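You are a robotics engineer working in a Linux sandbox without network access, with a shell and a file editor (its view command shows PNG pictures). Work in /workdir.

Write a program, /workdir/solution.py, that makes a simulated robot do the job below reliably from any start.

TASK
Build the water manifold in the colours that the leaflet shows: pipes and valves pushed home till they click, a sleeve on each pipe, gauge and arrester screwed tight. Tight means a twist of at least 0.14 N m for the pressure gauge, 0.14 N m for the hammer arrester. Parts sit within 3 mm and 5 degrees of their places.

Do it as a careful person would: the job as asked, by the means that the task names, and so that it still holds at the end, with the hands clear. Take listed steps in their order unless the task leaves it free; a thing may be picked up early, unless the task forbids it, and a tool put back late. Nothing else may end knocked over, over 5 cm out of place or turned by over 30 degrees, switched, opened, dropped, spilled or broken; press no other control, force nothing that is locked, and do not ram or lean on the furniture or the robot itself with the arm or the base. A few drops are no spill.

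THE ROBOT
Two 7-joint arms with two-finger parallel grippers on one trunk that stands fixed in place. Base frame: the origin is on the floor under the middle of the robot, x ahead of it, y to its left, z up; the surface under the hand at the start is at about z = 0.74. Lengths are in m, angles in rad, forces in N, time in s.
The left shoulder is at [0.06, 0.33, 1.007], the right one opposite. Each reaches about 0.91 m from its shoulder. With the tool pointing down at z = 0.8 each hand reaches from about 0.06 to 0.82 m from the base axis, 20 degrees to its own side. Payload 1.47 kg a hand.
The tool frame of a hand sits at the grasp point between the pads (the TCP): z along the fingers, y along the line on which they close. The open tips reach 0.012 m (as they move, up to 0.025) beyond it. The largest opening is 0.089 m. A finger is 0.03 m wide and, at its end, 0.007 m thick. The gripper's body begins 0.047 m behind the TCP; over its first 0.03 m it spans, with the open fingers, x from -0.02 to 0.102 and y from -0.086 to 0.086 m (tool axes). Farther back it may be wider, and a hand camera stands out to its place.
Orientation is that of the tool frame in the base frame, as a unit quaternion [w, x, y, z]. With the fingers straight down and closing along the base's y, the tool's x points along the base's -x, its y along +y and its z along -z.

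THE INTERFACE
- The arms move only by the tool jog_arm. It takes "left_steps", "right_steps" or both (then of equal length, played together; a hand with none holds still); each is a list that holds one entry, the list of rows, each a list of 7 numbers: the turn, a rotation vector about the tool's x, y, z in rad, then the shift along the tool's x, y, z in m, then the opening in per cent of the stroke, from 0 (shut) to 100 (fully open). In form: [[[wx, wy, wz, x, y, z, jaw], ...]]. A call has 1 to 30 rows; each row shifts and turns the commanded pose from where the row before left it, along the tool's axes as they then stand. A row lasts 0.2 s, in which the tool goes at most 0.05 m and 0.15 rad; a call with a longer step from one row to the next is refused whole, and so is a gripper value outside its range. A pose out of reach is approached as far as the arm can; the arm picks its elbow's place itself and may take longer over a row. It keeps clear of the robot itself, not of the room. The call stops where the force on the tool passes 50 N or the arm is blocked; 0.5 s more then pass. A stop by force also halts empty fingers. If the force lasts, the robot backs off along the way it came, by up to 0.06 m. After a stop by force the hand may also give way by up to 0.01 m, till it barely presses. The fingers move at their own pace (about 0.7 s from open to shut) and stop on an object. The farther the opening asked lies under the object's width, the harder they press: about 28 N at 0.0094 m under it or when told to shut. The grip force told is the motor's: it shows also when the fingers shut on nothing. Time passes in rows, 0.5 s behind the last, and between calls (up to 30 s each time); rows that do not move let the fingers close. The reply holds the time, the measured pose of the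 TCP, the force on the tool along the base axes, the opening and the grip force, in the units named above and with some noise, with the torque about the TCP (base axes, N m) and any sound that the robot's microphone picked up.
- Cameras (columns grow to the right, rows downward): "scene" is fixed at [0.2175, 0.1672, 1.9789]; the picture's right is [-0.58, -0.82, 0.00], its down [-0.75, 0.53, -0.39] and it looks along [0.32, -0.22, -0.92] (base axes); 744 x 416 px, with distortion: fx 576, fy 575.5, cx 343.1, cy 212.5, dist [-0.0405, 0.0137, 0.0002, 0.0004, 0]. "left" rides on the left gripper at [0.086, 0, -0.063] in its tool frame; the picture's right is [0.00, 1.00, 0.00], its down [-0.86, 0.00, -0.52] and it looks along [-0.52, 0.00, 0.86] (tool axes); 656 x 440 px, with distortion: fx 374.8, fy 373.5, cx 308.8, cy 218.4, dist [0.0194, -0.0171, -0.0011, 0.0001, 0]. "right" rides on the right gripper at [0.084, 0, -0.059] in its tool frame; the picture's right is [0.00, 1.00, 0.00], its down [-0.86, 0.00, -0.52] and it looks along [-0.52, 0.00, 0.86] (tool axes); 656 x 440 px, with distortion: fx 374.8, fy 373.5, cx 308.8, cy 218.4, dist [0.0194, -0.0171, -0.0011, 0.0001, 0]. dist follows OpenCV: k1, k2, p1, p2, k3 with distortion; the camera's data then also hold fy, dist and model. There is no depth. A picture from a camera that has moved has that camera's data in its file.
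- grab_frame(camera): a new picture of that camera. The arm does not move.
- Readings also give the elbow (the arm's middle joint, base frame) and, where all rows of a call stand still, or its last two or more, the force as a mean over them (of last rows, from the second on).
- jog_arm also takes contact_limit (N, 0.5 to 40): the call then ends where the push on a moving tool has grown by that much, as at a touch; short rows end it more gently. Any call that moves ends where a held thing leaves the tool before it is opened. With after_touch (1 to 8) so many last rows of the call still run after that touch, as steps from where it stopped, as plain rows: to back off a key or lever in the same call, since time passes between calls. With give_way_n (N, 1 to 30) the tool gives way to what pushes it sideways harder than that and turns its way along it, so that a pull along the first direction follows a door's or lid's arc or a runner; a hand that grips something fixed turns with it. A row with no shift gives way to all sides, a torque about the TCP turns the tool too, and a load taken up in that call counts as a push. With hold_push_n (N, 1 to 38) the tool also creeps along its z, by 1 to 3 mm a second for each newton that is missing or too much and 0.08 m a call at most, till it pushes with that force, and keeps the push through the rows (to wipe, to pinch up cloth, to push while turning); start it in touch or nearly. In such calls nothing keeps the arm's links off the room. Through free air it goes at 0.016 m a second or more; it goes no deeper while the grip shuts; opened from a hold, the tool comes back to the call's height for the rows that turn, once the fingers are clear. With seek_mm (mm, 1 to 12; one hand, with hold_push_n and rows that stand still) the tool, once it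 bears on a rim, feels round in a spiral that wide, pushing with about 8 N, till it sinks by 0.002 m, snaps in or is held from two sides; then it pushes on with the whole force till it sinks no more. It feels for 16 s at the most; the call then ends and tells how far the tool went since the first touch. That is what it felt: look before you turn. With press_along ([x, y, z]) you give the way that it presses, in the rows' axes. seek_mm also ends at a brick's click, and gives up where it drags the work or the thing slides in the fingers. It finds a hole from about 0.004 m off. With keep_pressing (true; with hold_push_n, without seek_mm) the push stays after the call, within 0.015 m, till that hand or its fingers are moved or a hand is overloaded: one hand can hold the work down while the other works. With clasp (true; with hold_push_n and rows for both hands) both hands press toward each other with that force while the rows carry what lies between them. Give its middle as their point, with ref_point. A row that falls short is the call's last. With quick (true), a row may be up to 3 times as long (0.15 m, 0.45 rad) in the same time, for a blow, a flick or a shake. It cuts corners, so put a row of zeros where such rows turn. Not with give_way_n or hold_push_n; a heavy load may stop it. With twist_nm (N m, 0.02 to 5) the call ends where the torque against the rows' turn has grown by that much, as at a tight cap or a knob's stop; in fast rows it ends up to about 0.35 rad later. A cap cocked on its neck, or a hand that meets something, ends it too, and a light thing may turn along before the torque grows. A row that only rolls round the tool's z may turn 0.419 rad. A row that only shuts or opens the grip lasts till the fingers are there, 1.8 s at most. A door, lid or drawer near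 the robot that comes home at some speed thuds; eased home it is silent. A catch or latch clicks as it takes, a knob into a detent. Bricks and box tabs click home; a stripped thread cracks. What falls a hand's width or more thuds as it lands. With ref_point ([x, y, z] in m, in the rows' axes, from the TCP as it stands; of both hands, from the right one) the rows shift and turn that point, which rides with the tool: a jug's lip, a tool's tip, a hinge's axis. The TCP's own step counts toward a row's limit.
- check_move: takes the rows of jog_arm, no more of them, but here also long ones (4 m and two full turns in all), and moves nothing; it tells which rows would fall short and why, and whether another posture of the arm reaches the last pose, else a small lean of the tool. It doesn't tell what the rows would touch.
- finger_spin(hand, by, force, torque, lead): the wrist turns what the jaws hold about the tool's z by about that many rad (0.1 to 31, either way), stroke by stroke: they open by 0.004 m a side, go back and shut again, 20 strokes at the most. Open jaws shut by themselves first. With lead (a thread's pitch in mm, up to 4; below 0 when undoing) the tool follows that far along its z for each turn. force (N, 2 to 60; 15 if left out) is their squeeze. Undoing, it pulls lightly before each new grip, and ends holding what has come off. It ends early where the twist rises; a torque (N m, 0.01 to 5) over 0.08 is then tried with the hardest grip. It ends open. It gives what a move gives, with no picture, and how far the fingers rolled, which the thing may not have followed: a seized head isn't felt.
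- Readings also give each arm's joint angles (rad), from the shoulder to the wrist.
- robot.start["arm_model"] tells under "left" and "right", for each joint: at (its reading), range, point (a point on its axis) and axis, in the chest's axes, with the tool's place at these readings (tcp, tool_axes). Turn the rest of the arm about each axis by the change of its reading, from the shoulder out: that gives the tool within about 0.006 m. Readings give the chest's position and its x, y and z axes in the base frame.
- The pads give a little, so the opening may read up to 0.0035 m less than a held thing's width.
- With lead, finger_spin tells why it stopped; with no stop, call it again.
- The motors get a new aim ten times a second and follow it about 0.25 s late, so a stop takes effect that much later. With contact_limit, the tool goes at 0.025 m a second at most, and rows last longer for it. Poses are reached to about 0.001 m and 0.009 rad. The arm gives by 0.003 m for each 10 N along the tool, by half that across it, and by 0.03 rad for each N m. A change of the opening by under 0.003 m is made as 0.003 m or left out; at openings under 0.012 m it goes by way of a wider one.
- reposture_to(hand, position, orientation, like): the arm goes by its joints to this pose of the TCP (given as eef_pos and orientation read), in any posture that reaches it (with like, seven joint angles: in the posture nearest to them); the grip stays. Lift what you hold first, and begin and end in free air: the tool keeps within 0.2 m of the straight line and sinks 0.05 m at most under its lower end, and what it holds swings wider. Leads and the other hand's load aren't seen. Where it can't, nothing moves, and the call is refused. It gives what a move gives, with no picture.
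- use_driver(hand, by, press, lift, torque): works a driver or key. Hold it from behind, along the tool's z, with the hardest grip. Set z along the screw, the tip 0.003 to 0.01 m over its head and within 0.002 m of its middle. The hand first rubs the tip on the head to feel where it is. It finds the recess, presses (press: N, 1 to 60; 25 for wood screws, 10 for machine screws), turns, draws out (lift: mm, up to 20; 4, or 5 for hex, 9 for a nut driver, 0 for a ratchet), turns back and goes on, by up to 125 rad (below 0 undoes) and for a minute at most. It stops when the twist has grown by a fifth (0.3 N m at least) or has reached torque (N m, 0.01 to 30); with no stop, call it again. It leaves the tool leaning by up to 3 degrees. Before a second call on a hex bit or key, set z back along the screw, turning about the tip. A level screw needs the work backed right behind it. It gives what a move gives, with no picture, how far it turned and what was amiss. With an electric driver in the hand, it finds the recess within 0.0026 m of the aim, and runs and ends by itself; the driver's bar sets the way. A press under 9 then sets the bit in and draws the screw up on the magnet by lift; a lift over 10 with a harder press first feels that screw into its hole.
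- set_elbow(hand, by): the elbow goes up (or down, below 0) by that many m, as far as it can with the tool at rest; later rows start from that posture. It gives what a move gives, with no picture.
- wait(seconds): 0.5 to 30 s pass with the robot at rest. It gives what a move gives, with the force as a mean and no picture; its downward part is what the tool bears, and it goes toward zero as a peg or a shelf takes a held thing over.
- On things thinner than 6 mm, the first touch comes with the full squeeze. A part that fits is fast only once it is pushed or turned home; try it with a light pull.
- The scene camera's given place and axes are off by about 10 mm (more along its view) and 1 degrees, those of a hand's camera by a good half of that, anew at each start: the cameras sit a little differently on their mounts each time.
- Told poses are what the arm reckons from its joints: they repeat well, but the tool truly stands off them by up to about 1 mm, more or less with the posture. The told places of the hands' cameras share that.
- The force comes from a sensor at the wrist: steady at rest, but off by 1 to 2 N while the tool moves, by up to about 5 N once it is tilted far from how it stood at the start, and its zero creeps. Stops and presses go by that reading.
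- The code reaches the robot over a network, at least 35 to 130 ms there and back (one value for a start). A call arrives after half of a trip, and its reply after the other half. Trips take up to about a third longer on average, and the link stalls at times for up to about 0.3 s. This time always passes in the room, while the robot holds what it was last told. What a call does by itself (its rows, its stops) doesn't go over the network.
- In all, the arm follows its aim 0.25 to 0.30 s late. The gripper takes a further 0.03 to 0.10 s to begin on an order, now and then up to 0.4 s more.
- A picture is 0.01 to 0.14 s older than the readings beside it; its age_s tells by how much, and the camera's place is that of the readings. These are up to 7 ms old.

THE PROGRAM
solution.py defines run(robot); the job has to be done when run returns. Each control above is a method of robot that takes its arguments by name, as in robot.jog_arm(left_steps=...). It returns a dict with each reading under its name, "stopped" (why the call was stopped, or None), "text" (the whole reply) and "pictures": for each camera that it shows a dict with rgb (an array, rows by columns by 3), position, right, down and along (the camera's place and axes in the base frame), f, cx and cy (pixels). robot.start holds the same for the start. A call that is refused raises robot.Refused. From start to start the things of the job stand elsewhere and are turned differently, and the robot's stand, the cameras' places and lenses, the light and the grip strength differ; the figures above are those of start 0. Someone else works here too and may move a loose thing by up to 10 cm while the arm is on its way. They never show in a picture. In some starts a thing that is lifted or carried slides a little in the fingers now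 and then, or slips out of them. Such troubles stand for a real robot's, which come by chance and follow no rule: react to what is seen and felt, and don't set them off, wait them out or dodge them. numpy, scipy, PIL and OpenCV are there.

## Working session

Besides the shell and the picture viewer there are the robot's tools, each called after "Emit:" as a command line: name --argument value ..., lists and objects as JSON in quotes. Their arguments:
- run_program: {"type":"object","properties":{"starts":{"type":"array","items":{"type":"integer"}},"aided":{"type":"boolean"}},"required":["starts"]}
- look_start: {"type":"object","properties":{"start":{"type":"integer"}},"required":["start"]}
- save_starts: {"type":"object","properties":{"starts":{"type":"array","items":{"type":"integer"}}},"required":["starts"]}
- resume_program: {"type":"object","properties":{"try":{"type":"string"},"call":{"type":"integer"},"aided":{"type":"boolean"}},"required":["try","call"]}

Start 0 reads:
time: 0.0
left_eef_pos: [0.5103, 0.5825, 0.9925]
left_orientation: [0.0, 0.0, 1.0, 0.0]
left_wrist_force: [0.0, 0.0, 0.0]
left_torque: [0.0, 0.0, 0.0]
left_opening: 0.089
left_finger_force: 0.0
left_joint angles: [-0.028, 0.159, -0.52, 1.798, 0.084, 1.206, 2.569]
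left_elbow: [0.1511, 0.3592, 1.2891]
right_eef_pos: [0.4207, -0.3275, 1.0224]
right_orientation: [0.0, -0.001, 1.0, 0.001]
right_wrist_force: [0.0, 0.0, 0.0]
right_torque: [0.0, 0.0, 0.0]
right_opening: 0.089
right_finger_force: 0.0
right_joint angles: [-1.031, -0.635, 0.812, 2.248, 0.456, 1.386, 2.721]
right_elbow: [0.0179, -0.1861, 1.264]
chest position: [0.0, 0.0002, 1.007]
chest axes: [[1.0, -0.0002, 0.0], [0.0002, 1.0, 0.0], [0.0, 0.0, 1.0]]
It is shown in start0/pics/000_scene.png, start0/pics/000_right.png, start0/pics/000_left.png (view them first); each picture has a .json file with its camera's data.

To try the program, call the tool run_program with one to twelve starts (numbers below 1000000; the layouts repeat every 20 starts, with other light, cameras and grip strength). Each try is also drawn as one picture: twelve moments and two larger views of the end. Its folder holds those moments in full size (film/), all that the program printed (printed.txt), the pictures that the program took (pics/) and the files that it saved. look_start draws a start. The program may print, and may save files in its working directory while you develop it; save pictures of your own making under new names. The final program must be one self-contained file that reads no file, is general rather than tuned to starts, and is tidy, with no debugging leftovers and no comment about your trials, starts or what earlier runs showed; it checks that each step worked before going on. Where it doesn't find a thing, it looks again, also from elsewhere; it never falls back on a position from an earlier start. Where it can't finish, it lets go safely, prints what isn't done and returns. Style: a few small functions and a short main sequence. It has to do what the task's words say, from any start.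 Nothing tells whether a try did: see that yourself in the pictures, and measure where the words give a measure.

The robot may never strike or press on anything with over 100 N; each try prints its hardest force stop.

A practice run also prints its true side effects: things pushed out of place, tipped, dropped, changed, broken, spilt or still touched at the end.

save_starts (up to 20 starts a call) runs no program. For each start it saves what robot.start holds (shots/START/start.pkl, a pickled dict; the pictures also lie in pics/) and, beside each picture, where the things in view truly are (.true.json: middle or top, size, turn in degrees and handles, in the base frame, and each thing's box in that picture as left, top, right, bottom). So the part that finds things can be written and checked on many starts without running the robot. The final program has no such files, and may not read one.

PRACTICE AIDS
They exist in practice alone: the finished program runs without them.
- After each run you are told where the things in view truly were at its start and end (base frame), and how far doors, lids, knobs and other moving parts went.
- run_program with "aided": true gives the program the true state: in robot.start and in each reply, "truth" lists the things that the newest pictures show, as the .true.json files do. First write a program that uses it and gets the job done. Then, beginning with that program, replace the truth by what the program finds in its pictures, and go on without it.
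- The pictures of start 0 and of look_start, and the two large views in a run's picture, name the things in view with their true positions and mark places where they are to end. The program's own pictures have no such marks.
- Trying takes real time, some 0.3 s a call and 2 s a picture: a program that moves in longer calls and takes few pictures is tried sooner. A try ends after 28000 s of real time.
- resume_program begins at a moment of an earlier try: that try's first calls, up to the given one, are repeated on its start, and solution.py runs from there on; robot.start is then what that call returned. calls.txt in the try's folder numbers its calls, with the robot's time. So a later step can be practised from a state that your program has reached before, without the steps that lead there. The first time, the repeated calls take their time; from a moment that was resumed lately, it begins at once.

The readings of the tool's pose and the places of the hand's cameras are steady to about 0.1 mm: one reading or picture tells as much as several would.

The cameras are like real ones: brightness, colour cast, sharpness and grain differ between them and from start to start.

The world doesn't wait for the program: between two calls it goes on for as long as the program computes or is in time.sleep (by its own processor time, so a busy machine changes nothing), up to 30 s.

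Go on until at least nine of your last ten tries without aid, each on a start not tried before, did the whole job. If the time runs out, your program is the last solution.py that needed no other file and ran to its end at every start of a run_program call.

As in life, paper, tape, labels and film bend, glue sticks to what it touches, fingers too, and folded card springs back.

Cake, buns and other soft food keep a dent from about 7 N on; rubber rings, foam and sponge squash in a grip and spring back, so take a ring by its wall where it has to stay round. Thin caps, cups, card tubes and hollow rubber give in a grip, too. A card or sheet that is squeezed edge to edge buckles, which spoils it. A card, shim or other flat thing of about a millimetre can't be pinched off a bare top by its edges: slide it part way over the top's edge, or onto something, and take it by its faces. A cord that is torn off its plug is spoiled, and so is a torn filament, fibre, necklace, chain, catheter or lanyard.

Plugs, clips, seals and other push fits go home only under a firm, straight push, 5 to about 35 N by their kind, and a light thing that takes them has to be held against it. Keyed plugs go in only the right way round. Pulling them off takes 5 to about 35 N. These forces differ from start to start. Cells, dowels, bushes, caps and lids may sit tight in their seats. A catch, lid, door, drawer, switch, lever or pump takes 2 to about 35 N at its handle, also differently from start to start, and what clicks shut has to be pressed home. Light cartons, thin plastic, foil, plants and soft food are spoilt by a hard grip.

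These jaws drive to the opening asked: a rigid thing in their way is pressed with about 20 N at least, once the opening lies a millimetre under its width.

```bash
cd /workdir; ls -laR . | head -60; nproc; free -g; python3 -c "import cv2, numpy, scipy; print(cv2.__version__, numpy.__version__, scipy.__version__)"
```

```text
.:
total 16
drwxr-xr-x  4 agent agent 4096 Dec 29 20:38 .
drwxr-xr-x 22 root  root  4096 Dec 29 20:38 ..
drwxr-xr-x  2 agent agent 4096 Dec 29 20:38 pics
drwxr-xr-x  3 agent agent 4096 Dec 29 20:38 start0

./pics:
total 8
drwxr-xr-x 2 agent agent 4096 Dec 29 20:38 .
drwxr-xr-x 4 agent agent 4096 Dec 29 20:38 ..

./start0:
total 12
drwxr-xr-x 3 agent agent 4096 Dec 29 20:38 .
drwxr-xr-x 4 agent agent 4096 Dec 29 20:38 ..
drwxr-xr-x 2 agent agent 4096 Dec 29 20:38 pics

./start0/pics:
total 1228
drwxr-xr-x 2 agent agent   4096 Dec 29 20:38 .
drwxr-xr-x 3 agent agent   4096 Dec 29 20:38 ..
-rw-r--r-- 1 agent agent    275 Jan  1  1970 000_left.json
-rw-r--r-- 1 agent agent 399089 Jan  1  1970 000_left.png
-rw-r--r-- 1 agent agent    275 Jan  1  1970 000_right.json
-rw-r--r-- 1 agent agent 345578 Jan  1  1970 000_right.png
-rw-r--r-- 1 agent agent    277 Jan  1  1970 000_scene.json
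-rw-r--r-- 1 agent agent 484513 Jan  1  1970 000_scene.png
2
               total        used        free      shared  buff/cache   available
Mem:               3           0           3           0           0           3
Swap:              0           0           0
4.12.0 2.3.5 1.16.1
```

View /workdir/start0/pics/000_scene.png

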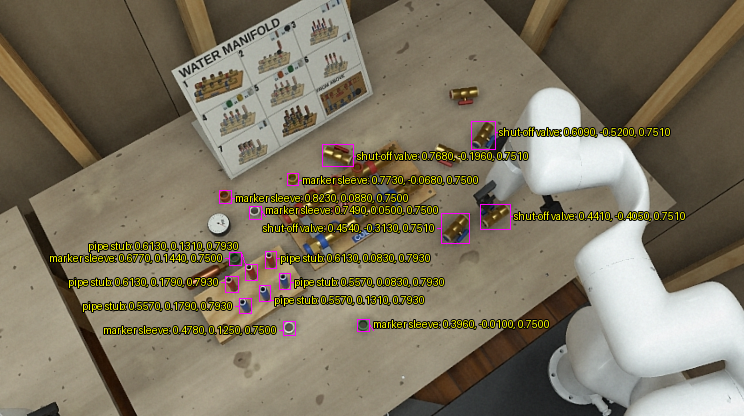

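View /workdir/start0/pics/000_right.png

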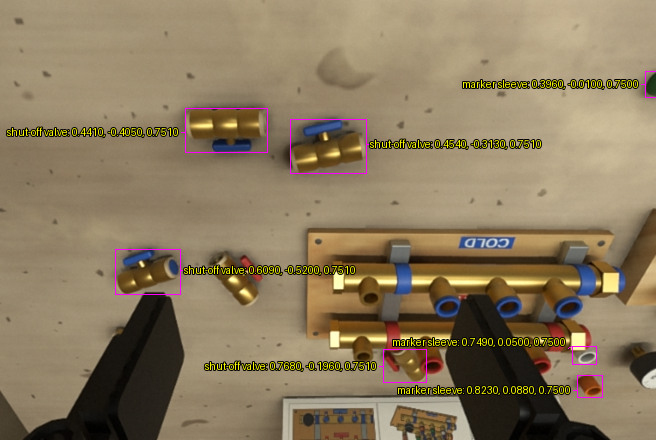

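View /workdir/start0/pics/000_left.png

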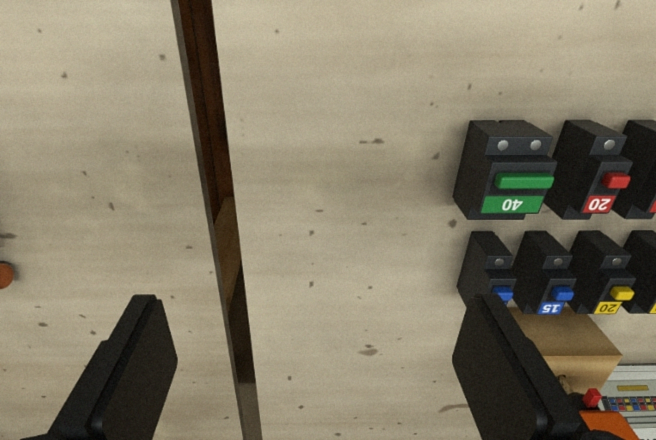

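Emit:
save_starts --starts '[0,1,2,3,4,5,6,7,8,9,10,11,12,13,14,15,16,17,18,19]'

```text
shots/0: start.pkl, pics/000_scene.true.json, pics/000_right.true.json, pics/000_left.true.json
shots/1: start.pkl, pics/000_scene.true.json, pics/000_right.true.json, pics/000_left.true.json
shots/2: start.pkl, pics/000_scene.true.json, pics/000_right.true.json, pics/000_left.true.json
shots/3: start.pkl, pics/000_scene.true.json, pics/000_right.true.json, pics/000_left.true.json
shots/4: start.pkl, pics/000_scene.true.json, pics/000_right.true.json, pics/000_left.true.json
shots/5: start.pkl, pics/000_scene.true.json, pics/000_right.true.json, pics/000_left.true.json
shots/6: start.pkl, pics/000_scene.true.json, pics/000_right.true.json, pics/000_left.true.json
shots/7: start.pkl, pics/000_scene.true.json, pics/000_right.true.json, pics/000_left.true.json
shots/8: start.pkl, pics/000_scene.true.json, pics/000_right.true.json, pics/000_left.true.json
shots/9: start.pkl, pics/000_scene.true.json, pics/000_right.true.json, pics/000_left.true.json
shots/10: start.pkl, pics/000_scene.true.json, pics/000_right.true.json, pics/000_left.true.json
shots/11: start.pkl, pics/000_scene.true.json, pics/000_right.true.json, pics/000_left.true.json
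shots/12: start.pkl, pics/000_scene.true.json, pics/000_right.true.json, pics/000_left.true.json
shots/13: start.pkl, pics/000_scene.true.json, pics/000_right.true.json, pics/000_left.true.json
shots/14: start.pkl, pics/000_scene.true.json, pics/000_right.true.json, pics/000_left.true.json
shots/15: start.pkl, pics/000_scene.true.json, pics/000_right.true.json, pics/000_left.true.json
shots/16: start.pkl, pics/000_scene.true.json, pics/000_right.true.json, pics/000_left.true.json
shots/17: start.pkl, pics/000_scene.true.json, pics/000_right.true.json, pics/000_left.true.json
shots/18: start.pkl, pics/000_scene.true.json, pics/000_right.true.json, pics/000_left.true.json
shots/19: start.pkl, pics/000_scene.true.json, pics/000_right.true.json, pics/000_left.true.json
```

```bash
cd /workdir; cat start0/pics/*.json; ls -R shots | head -40
```

```text
{"position": [0.4244, 0.5834, 1.0554], "right": [0.0005, 1.0, 0.0002], "down": [0.8566, -0.0006, 0.5161], "along": [0.5161, -0.0001, -0.8566], "f": 374.8, "cx": 308.8, "cy": 218.4, "fy": 373.5, "dist": [0.0194, -0.0171, -0.0011, 0.0001, 0], "model": "radial", "age_s": 0.045}{"position": [0.3373, -0.3284, 1.0815], "right": [-0.0015, 1.0, 0.0014], "down": [0.8564, 0.0006, 0.5163], "along": [0.5163, 0.0019, -0.8564], "f": 374.8, "cx": 308.8, "cy": 218.4, "fy": 373.5, "dist": [0.0194, -0.0171, -0.0011, 0.0001, 0], "model": "radial", "age_s": 0.036}{"position": [0.2175, 0.1672, 1.9789], "right": [-0.5757, -0.8177, 0.0], "down": [-0.7536, 0.5306, -0.3881], "along": [0.3173, -0.2234, -0.9216], "f": 576.0, "cx": 343.1, "cy": 212.5, "fy": 575.5, "dist": [-0.0405, 0.0137, 0.0002, 0.0004, 0], "model": "radial", "age_s": 0.031}shots:
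0
1
10
11
12
13
14
15
16
17
18
19
2
3
4
5
6
7
8
9

shots/0:
pics
start.pkl

shots/0/pics:
000_left.json
000_left.png
000_left.true.json
000_right.json
000_right.png
000_right.true.json
000_scene.json
000_scene.png
000_scene.true.json

shots/1:
pics
start.pkl
```

```bash
cd /workdir; cat shots/0/pics/000_scene.true.json; echo; cat shots/0/pics/000_right.true.json; echo; cat shots/0/pics/000_left.true.json; python3 -c "
import pickle
d=pickle.load(open('shots/0/start.pkl','rb'))
for k,v in d.items():
    if k=='pictures':
        for c,p in v.items(): print(c,{a:(b if a!='rgb' else b.shape) for a,b in p.items()})
    else: print(k,v)
"
```

```text
{"time_s": 0.0, "things": [{"name": "marker sleeve", "centre": [0.749, 0.05, 0.75], "size": [0.024, 0.022, 0.02], "yaw": 14.0, "tilt": 0, "foot_top_z": [0.74, 0.76], "box": [249, 206, 261, 219]}, {"name": "marker sleeve", "centre": [0.396, -0.01, 0.75], "size": [0.024, 0.022, 0.02], "yaw": -22.0, "tilt": 0, "foot_top_z": [0.74, 0.76], "box": [357, 319, 369, 331]}, {"name": "marker sleeve", "centre": [0.823, 0.088, 0.75], "size": [0.024, 0.022, 0.02], "yaw": -155.0, "tilt": 0, "foot_top_z": [0.74, 0.76], "box": [219, 190, 231, 203]}, {"name": "marker sleeve", "centre": [0.478, 0.125, 0.75], "size": [0.024, 0.022, 0.02], "yaw": 135.0, "tilt": 0, "foot_top_z": [0.74, 0.76], "box": [283, 321, 295, 335]}, {"name": "marker sleeve", "centre": [0.773, -0.068, 0.75], "size": [0.024, 0.022, 0.02], "yaw": 179.0, "tilt": 0, "foot_top_z": [0.74, 0.76], "box": [287, 173, 298, 185]}, {"name": "marker sleeve", "centre": [0.677, 0.144, 0.75], "size": [0.024, 0.022, 0.02], "yaw": -56.0, "tilt": 0, "foot_top_z": [0.74, 0.76], "box": [229, 252, 241, 265]}, {"name": "pipe stub", "centre": [0.557, 0.179, 0.793], "size": [0.016, 0.016, 0.09], "yaw":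 -90.0, "tilt": 0, "foot_top_z": [0.748, 0.838], "box": [239, 298, 251, 313]}, {"name": "pipe stub", "centre": [0.557, 0.131, 0.793], "size": [0.016, 0.016, 0.09], "yaw": -90.0, "tilt": 0, "foot_top_z": [0.748, 0.838], "box": [259, 285, 270, 301]}, {"name": "pipe stub", "centre": [0.557, 0.083, 0.793], "size": [0.016, 0.016, 0.09], "yaw": -90.0, "tilt": 0, "foot_top_z": [0.748, 0.838], "box": [279, 273, 290, 289]}, {"name": "pipe stub", "centre": [0.613, 0.179, 0.793], "size": [0.016, 0.016, 0.09], "yaw": -90.0, "tilt": 0, "foot_top_z": [0.748, 0.838], "box": [225, 276, 238, 292]}, {"name": "pipe stub", "centre": [0.613, 0.131, 0.793], "size": [0.016, 0.016, 0.09], "yaw": -90.0, "tilt": 0, "foot_top_z": [0.748, 0.838], "box": [245, 264, 257, 280]}, {"name": "pipe stub", "centre": [0.613, 0.083, 0.793], "size": [0.016, 0.016, 0.09], "yaw": -90.0, "tilt": 0, "foot_top_z": [0.748, 0.838], "box": [265, 251, 276, 268]}, {"name": "shut-off valve", "centre": [0.441, -0.405, 0.751], "size": [0.027, 0.042, 0.07], "yaw": 2.0, "tilt": 90, "foot_top_z": [0.732, 0.77], "box": [480, 204, 510, 229]}, {"name": "shut-off valve", "centre": [0.609, -0.52, 0.751], "size": [0.027, 0.042, 0.07], "yaw": -158.0, "tilt": 90, "foot_top_z": [0.732, 0.77], "box": [471, 121, 495, 149]}, {"name": "shut-off valve", "centre": [0.454, -0.313, 0.751], "size": [0.027, 0.042, 0.07], "yaw": -167.0, "tilt": 90, "foot_top_z": [0.732, 0.77], "box": [441, 213, 469, 243]}, {"name": "shut-off valve", "centre": [0.768, -0.196, 0.751], "size": [0.027, 0.042, 0.07], "yaw": -58.0, "tilt": 90, "foot_top_z": [0.732, 0.77], "box": [322, 144, 353, 166]}]}
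{"time_s": 0.0, "things": [{"name": "marker sleeve", "centre": [0.749, 0.05, 0.75], "size": [0.024, 0.022, 0.02], "yaw": 14.0, "tilt": 0, "foot_top_z": [0.74, 0.76], "box": [572, 346, 596, 364]}, {"name": "marker sleeve", "centre": [0.396, -0.01, 0.75], "size": [0.024, 0.022, 0.02], "yaw": -22.0, "tilt": 0, "foot_top_z": [0.74, 0.76], "box": [645, 71, 659, 97]}, {"name": "marker sleeve", "centre": [0.823, 0.088, 0.75], "size": [0.024, 0.022, 0.02], "yaw": -155.0, "tilt": 0, "foot_top_z": [0.74, 0.76], "box": [577, 375, 602, 397]}, {"name": "marker sleeve", "centre": [0.478, 0.125, 0.75], "size": [0.024, 0.022, 0.02], "yaw": 135.0, "tilt": 0, "foot_top_z": [0.74, 0.76]}, {"name": "marker sleeve", "centre": [0.773, -0.068, 0.75], "size": [0.024, 0.022, 0.02], "yaw": 179.0, "tilt": 0, "foot_top_z": [0.74, 0.76]}, {"name": "marker sleeve", "centre": [0.677, 0.144, 0.75], "size": [0.024, 0.022, 0.02], "yaw": -56.0, "tilt": 0, "foot_top_z": [0.74, 0.76]}, {"name": "pipe stub", "centre": [0.557, 0.179, 0.793], "size": [0.016, 0.016, 0.09], "yaw": -90.0, "tilt": 0, "foot_top_z": [0.748, 0.838]}, {"name": "pipe stub", "centre": [0.557, 0.131, 0.793], "size": [0.016, 0.016, 0.09], "yaw": -90.0, "tilt": 0, "foot_top_z": [0.748, 0.838]}, {"name": "pipe stub", "centre": [0.557, 0.083, 0.793], "size": [0.016, 0.016, 0.09], "yaw": -90.0, "tilt": 0, "foot_top_z": [0.748, 0.838]}, {"name": "pipe stub", "centre": [0.613, 0.179, 0.793], "size": [0.016, 0.016, 0.09], "yaw": -90.0, "tilt": 0, "foot_top_z": [0.748, 0.838]}, {"name": "pipe stub", "centre": [0.613, 0.131, 0.793], "size": [0.016, 0.016, 0.09], "yaw": -90.0, "tilt": 0, "foot_top_z": [0.748, 0.838]}, {"name": "pipe stub", "centre": [0.613, 0.083, 0.793], "size": [0.016, 0.016, 0.09], "yaw": -90.0, "tilt": 0, "foot_top_z": [0.748,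 0.838]}, {"name": "shut-off valve", "centre": [0.441, -0.405, 0.751], "size": [0.027, 0.042, 0.07], "yaw": 2.0, "tilt": 90, "foot_top_z": [0.732, 0.77], "box": [185, 108, 267, 152]}, {"name": "shut-off valve", "centre": [0.609, -0.52, 0.751], "size": [0.027, 0.042, 0.07], "yaw": -158.0, "tilt": 90, "foot_top_z": [0.732, 0.77], "box": [115, 249, 180, 294]}, {"name": "shut-off valve", "centre": [0.454, -0.313, 0.751], "size": [0.027, 0.042, 0.07], "yaw": -167.0, "tilt": 90, "foot_top_z": [0.732, 0.77], "box": [290, 119, 366, 173]}, {"name": "shut-off valve", "centre": [0.768, -0.196, 0.751], "size": [0.027, 0.042, 0.07], "yaw": -58.0, "tilt": 90, "foot_top_z": [0.732, 0.77], "box": [383, 349, 426, 382]}]}
{"time_s": 0.0, "things": [{"name": "marker sleeve", "centre": [0.749, 0.05, 0.75], "size": [0.024, 0.022, 0.02], "yaw": 14.0, "tilt": 0, "foot_top_z": [0.74, 0.76]}, {"name": "marker sleeve", "centre": [0.396, -0.01, 0.75], "size": [0.024, 0.022, 0.02], "yaw": -22.0, "tilt": 0, "foot_top_z": [0.74, 0.76]}, {"name": "marker sleeve", "centre": [0.823, 0.088, 0.75], "size": [0.024, 0.022, 0.02], "yaw": -155.0, "tilt": 0, "foot_top_z": [0.74, 0.76]}, {"name": "marker sleeve", "centre": [0.478, 0.125, 0.75], "size": [0.024, 0.022, 0.02], "yaw": 135.0, "tilt": 0, "foot_top_z": [0.74, 0.76]}, {"name": "marker sleeve", "centre": [0.773, -0.068, 0.75], "size": [0.024, 0.022, 0.02], "yaw": 179.0, "tilt": 0, "foot_top_z": [0.74, 0.76]}, {"name": "marker sleeve", "centre": [0.677, 0.144, 0.75], "size": [0.024, 0.022, 0.02], "yaw": -56.0, "tilt": 0, "foot_top_z": [0.74, 0.76]}, {"name": "pipe stub", "centre": [0.557, 0.179, 0.793], "size": [0.016, 0.016, 0.09], "yaw": -90.0, "tilt": 0, "foot_top_z": [0.748, 0.838]}, {"name": "pipe stub", "centre": [0.557, 0.131, 0.793], "size": [0.016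, 0.016, 0.09], "yaw": -90.0, "tilt": 0, "foot_top_z": [0.748, 0.838]}, {"name": "pipe stub", "centre": [0.557, 0.083, 0.793], "size": [0.016, 0.016, 0.09], "yaw": -90.0, "tilt": 0, "foot_top_z": [0.748, 0.838]}, {"name": "pipe stub", "centre": [0.613, 0.179, 0.793], "size": [0.016, 0.016, 0.09], "yaw": -90.0, "tilt": 0, "foot_top_z": [0.748, 0.838]}, {"name": "pipe stub", "centre": [0.613, 0.131, 0.793], "size": [0.016, 0.016, 0.09], "yaw": -90.0, "tilt": 0, "foot_top_z": [0.748, 0.838]}, {"name": "pipe stub", "centre": [0.613, 0.083, 0.793], "size": [0.016, 0.016, 0.09], "yaw": -90.0, "tilt": 0, "foot_top_z": [0.748, 0.838]}, {"name": "shut-off valve", "centre": [0.441, -0.405, 0.751], "size": [0.027, 0.042, 0.07], "yaw": 2.0, "tilt": 90, "foot_top_z": [0.732, 0.77]}, {"name": "shut-off valve", "centre": [0.609, -0.52, 0.751], "size": [0.027, 0.042, 0.07], "yaw": -158.0, "tilt": 90, "foot_top_z": [0.732, 0.77]}, {"name": "shut-off valve", "centre": [0.454, -0.313, 0.751], "size": [0.027, 0.042, 0.07], "yaw": -167.0, "tilt": 90, "foot_top_z": [0.732, 0.77]}, {"name": "shut-off valve", "centre": [0.768, -0.196, 0.751], "size": [0.027, 0.042, 0.07], "yaw": -58.0, "tilt": 90, "foot_top_z": [0.732, 0.77]}]}stopped None
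text time: 0.0
left_eef_pos: [0.5103, 0.5825, 0.9925]
left_orientation: [0.0, 0.0, 1.0, 0.0]
left_wrist_force: [0.0, 0.0, 0.0]
left_torque: [0.0, 0.0, 0.0]
left_opening: 0.089
left_finger_force: 0.0
left_joint angles: [-0.028, 0.159, -0.52, 1.798, 0.084, 1.206, 2.569]
left_elbow: [0.1511, 0.3592, 1.2891]
right_eef_pos: [0.4207, -0.3275, 1.0224]
right_orientation: [0.0, -0.001, 1.0, 0.001]
right_wrist_force: [0.0, 0.0, 0.0]
right_torque: [0.0, 0.0, 0.0]
right_opening: 0.089
right_finger_force: 0.0
right_joint angles: [-1.031, -0.635, 0.812, 2.248, 0.456, 1.386, 2.721]
right_elbow: [0.0179, -0.1861, 1.264]
chest position: [0.0, 0.0002, 1.007]
chest axes: [[1.0, -0.0002, 0.0], [0.0002, 1.0, 0.0], [0.0, 0.0, 1.0]]
time 0.0
left_eef_pos [0.5103, 0.5825, 0.9925]
left_orientation [0.0, 0.0, 1.0, 0.0]
left_wrist_force [0.0, 0.0, 0.0]
left_torque [0.0, 0.0, 0.0]
left_opening 0.089
left_finger_force 0.0
left_joint angles [-0.028, 0.159, -0.52, 1.798, 0.084, 1.206, 2.569]
left_elbow [0.1511, 0.3592, 1.2891]
right_eef_pos [0.4207, -0.3275, 1.0224]
right_orientation [0.0, -0.001, 1.0, 0.001]
right_wrist_force [0.0, 0.0, 0.0]
right_torque [0.0, 0.0, 0.0]
right_opening 0.089
right_finger_force 0.0
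right_joint angles [-1.031, -0.635, 0.812, 2.248, 0.456, 1.386, 2.721]
right_elbow [0.0179, -0.1861, 1.264]
chest position [0.0, 0.0002, 1.007]
chest axes [[1.0, -0.0002, 0.0], [0.0002, 1.0, 0.0], [0.0, 0.0, 1.0]]
scene {'position': array([0.2175, 0.1672, 1.9789]), 'right': array([-0.5757, -0.8177,  0.    ]), 'down': array([-0.7536,  0.5306, -0.3881]), 'along': array([ 0.3173, -0.2234, -0.9216]), 'f': 576.0, 'cx': 343.1, 'cy': 212.5, 'fy': 575.5, 'dist': array([-0.0405,  0.0137,  0.0002,  0.0004,  0.    ]), 'model': 'radial', 'age_s': 0.031, 'rgb': (416, 744, 3)}
right {'position': array([ 0.3373, -0.3284,  1.0815]), 'right': array([-0.0015,  1.    ,  0.0014]), 'down': array([8.564e-01, 6.000e-04, 5.163e-01]), 'along': array([ 0.5163,  0.0019, -0.8564]), 'f': 374.8, 'cx': 308.8, 'cy': 218.4, 'fy': 373.5, 'dist': array([ 0.0194, -0.0171, -0.0011,  0.0001,  0.    ]), 'model': 'radial', 'age_s': 0.036, 'rgb': (440, 656, 3)}
left {'position': array([0.4244, 0.5834, 1.0554]), 'right': array([5.e-04, 1.e+00, 2.e-04]), 'down': array([ 8.566e-01, -6.000e-04,  5.161e-01]), 'along': array([ 5.161e-01, -1.000e-04, -8.566e-01]), 'f': 374.8, 'cx': 308.8, 'cy': 218.4, 'fy': 373.5, 'dist': array([ 0.0194, -0.0171, -0.0011,  0.0001,  0.    ]), 'model': 'radial', 'age_s': 0.045, 'rgb': (440, 656, 3)}
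arm_model {'left': {'at': [-0.0274, 0.15917, -0.51993, 1.79786, 0.0843, 1.20672, 2.5693], 'range': [[-3.05433, 3.05433], [-2.02458, 2.05949], [-3.05433, 3.05433], [-0.05236, 3.15905], [-3.05433, 3.05433], [-1.65806, 3.10669], [-3.05433, 3.05433]], 'point': [[0.06, 0.33, 0.0], [0.06, 0.33, 0.0], [0.1064, 0.3313, 0.2893], [0.1507, 0.3586, 0.2821], [0.4464, 0.5413, 0.2322], [0.4464, 0.5413, 0.2322], [0.5103, 0.5824, 0.1352]], 'axis': [[0.0, 0.0, -1.0], [-0.0275, 0.9996, 0.0], [-0.1585, -0.0044, -0.9874], [-0.5142, 0.854, 0.0788], [-0.7856, -0.5059, 0.3563], [-0.5414, 0.8408, 0.0001], [0.0003, 0.0001, 1.0]], 'slides': [False, False, False, False, False, False, False], 'tcp': [0.5102, 0.5824, -0.0146], 'tool_axes': [[-1.0, 0.0002, 0.0003], [0.0002, 1.0, -0.0001], [-0.0003, -0.0001, -1.0]]}, 'right': {'at': [-1.03219, -0.636, 0.81228, 2.24711, 0.45518, 1.38544, 2.72184], 'range': [[-3.05433, 3.05433], [-2.02458, 2.05949], [-3.05433, 3.05433], [-0.05236, 3.15905], [-3.05433, 3.05433], [-1.65806, 3.10669], [-3.05433, 3.05433]], 'point': [[0.06, -0.33, 0.0], [0.06, -0.33, 0.0], [-0.0293, -0.1806, 0.2357], [0.0183, -0.186, 0.2572], [0.3515, -0.2969, 0.2623], [0.3515, -0.2969, 0.2623], [0.4209, -0.3277, 0.1652]], 'axis': [[0.0, 0.0, 1.0], [0.8584, 0.513, 0.0], [-0.3047, 0.5099, 0.8045], [0.2909, 0.8541, -0.4311], [0.898, -0.3992, -0.1849], [0.4064, 0.9137, 0.001], [-0.0001, 0.0011, -1.0]], 'slides': [False, False, False, False, False, False, False], 'tcp': [0.4209, -0.3275, 0.0154], 'tool_axes': [[-1.0, -0.0013, 0.0001], [-0.0013, 1.0, 0.0011], [-0.0001, 0.0011, -1.0]]}}
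```

```bash
cd /workdir; mkdir -p tmp; python3 -c "
import cv2,numpy as np
for g in range(5):
    ims=[cv2.imread(f'shots/{i}/pics/000_scene.png') for i in range(g*4,g*4+4)]
    print([i.shape for i in ims])
    H=max(i.shape[0] for i in ims);W=max(i.shape[1] for i in ims)
    ims=[cv2.copyMakeBorder(i,0,H-i.shape[0],0,W-i.shape[1],0) for i in ims]
    cv2.imwrite(f'tmp/sc{g}.png',np.vstack([np.hstack(ims[:2]),np.hstack(ims[2:])]))
im=cv2.imread('shots/0/pics/000_scene.png')
cv2.imwrite('tmp/a.png',cv2.resize(im[0:380,140:560],None,fx=3,fy=3,interpolation=cv2.INTER_CUBIC))
"
```

```text
[(416, 744, 3), (416, 744, 3), (416, 744, 3), (416, 744, 3)]
[(416, 744, 3), (416, 744, 3), (416, 744, 3), (416, 744, 3)]
[(416, 744, 3), (416, 744, 3), (416, 744, 3), (416, 744, 3)]
[(416, 744, 3), (416, 744, 3), (416, 744, 3), (416, 744, 3)]
[(416, 744, 3), (416, 744, 3), (416, 744, 3), (416, 744, 3)]
```

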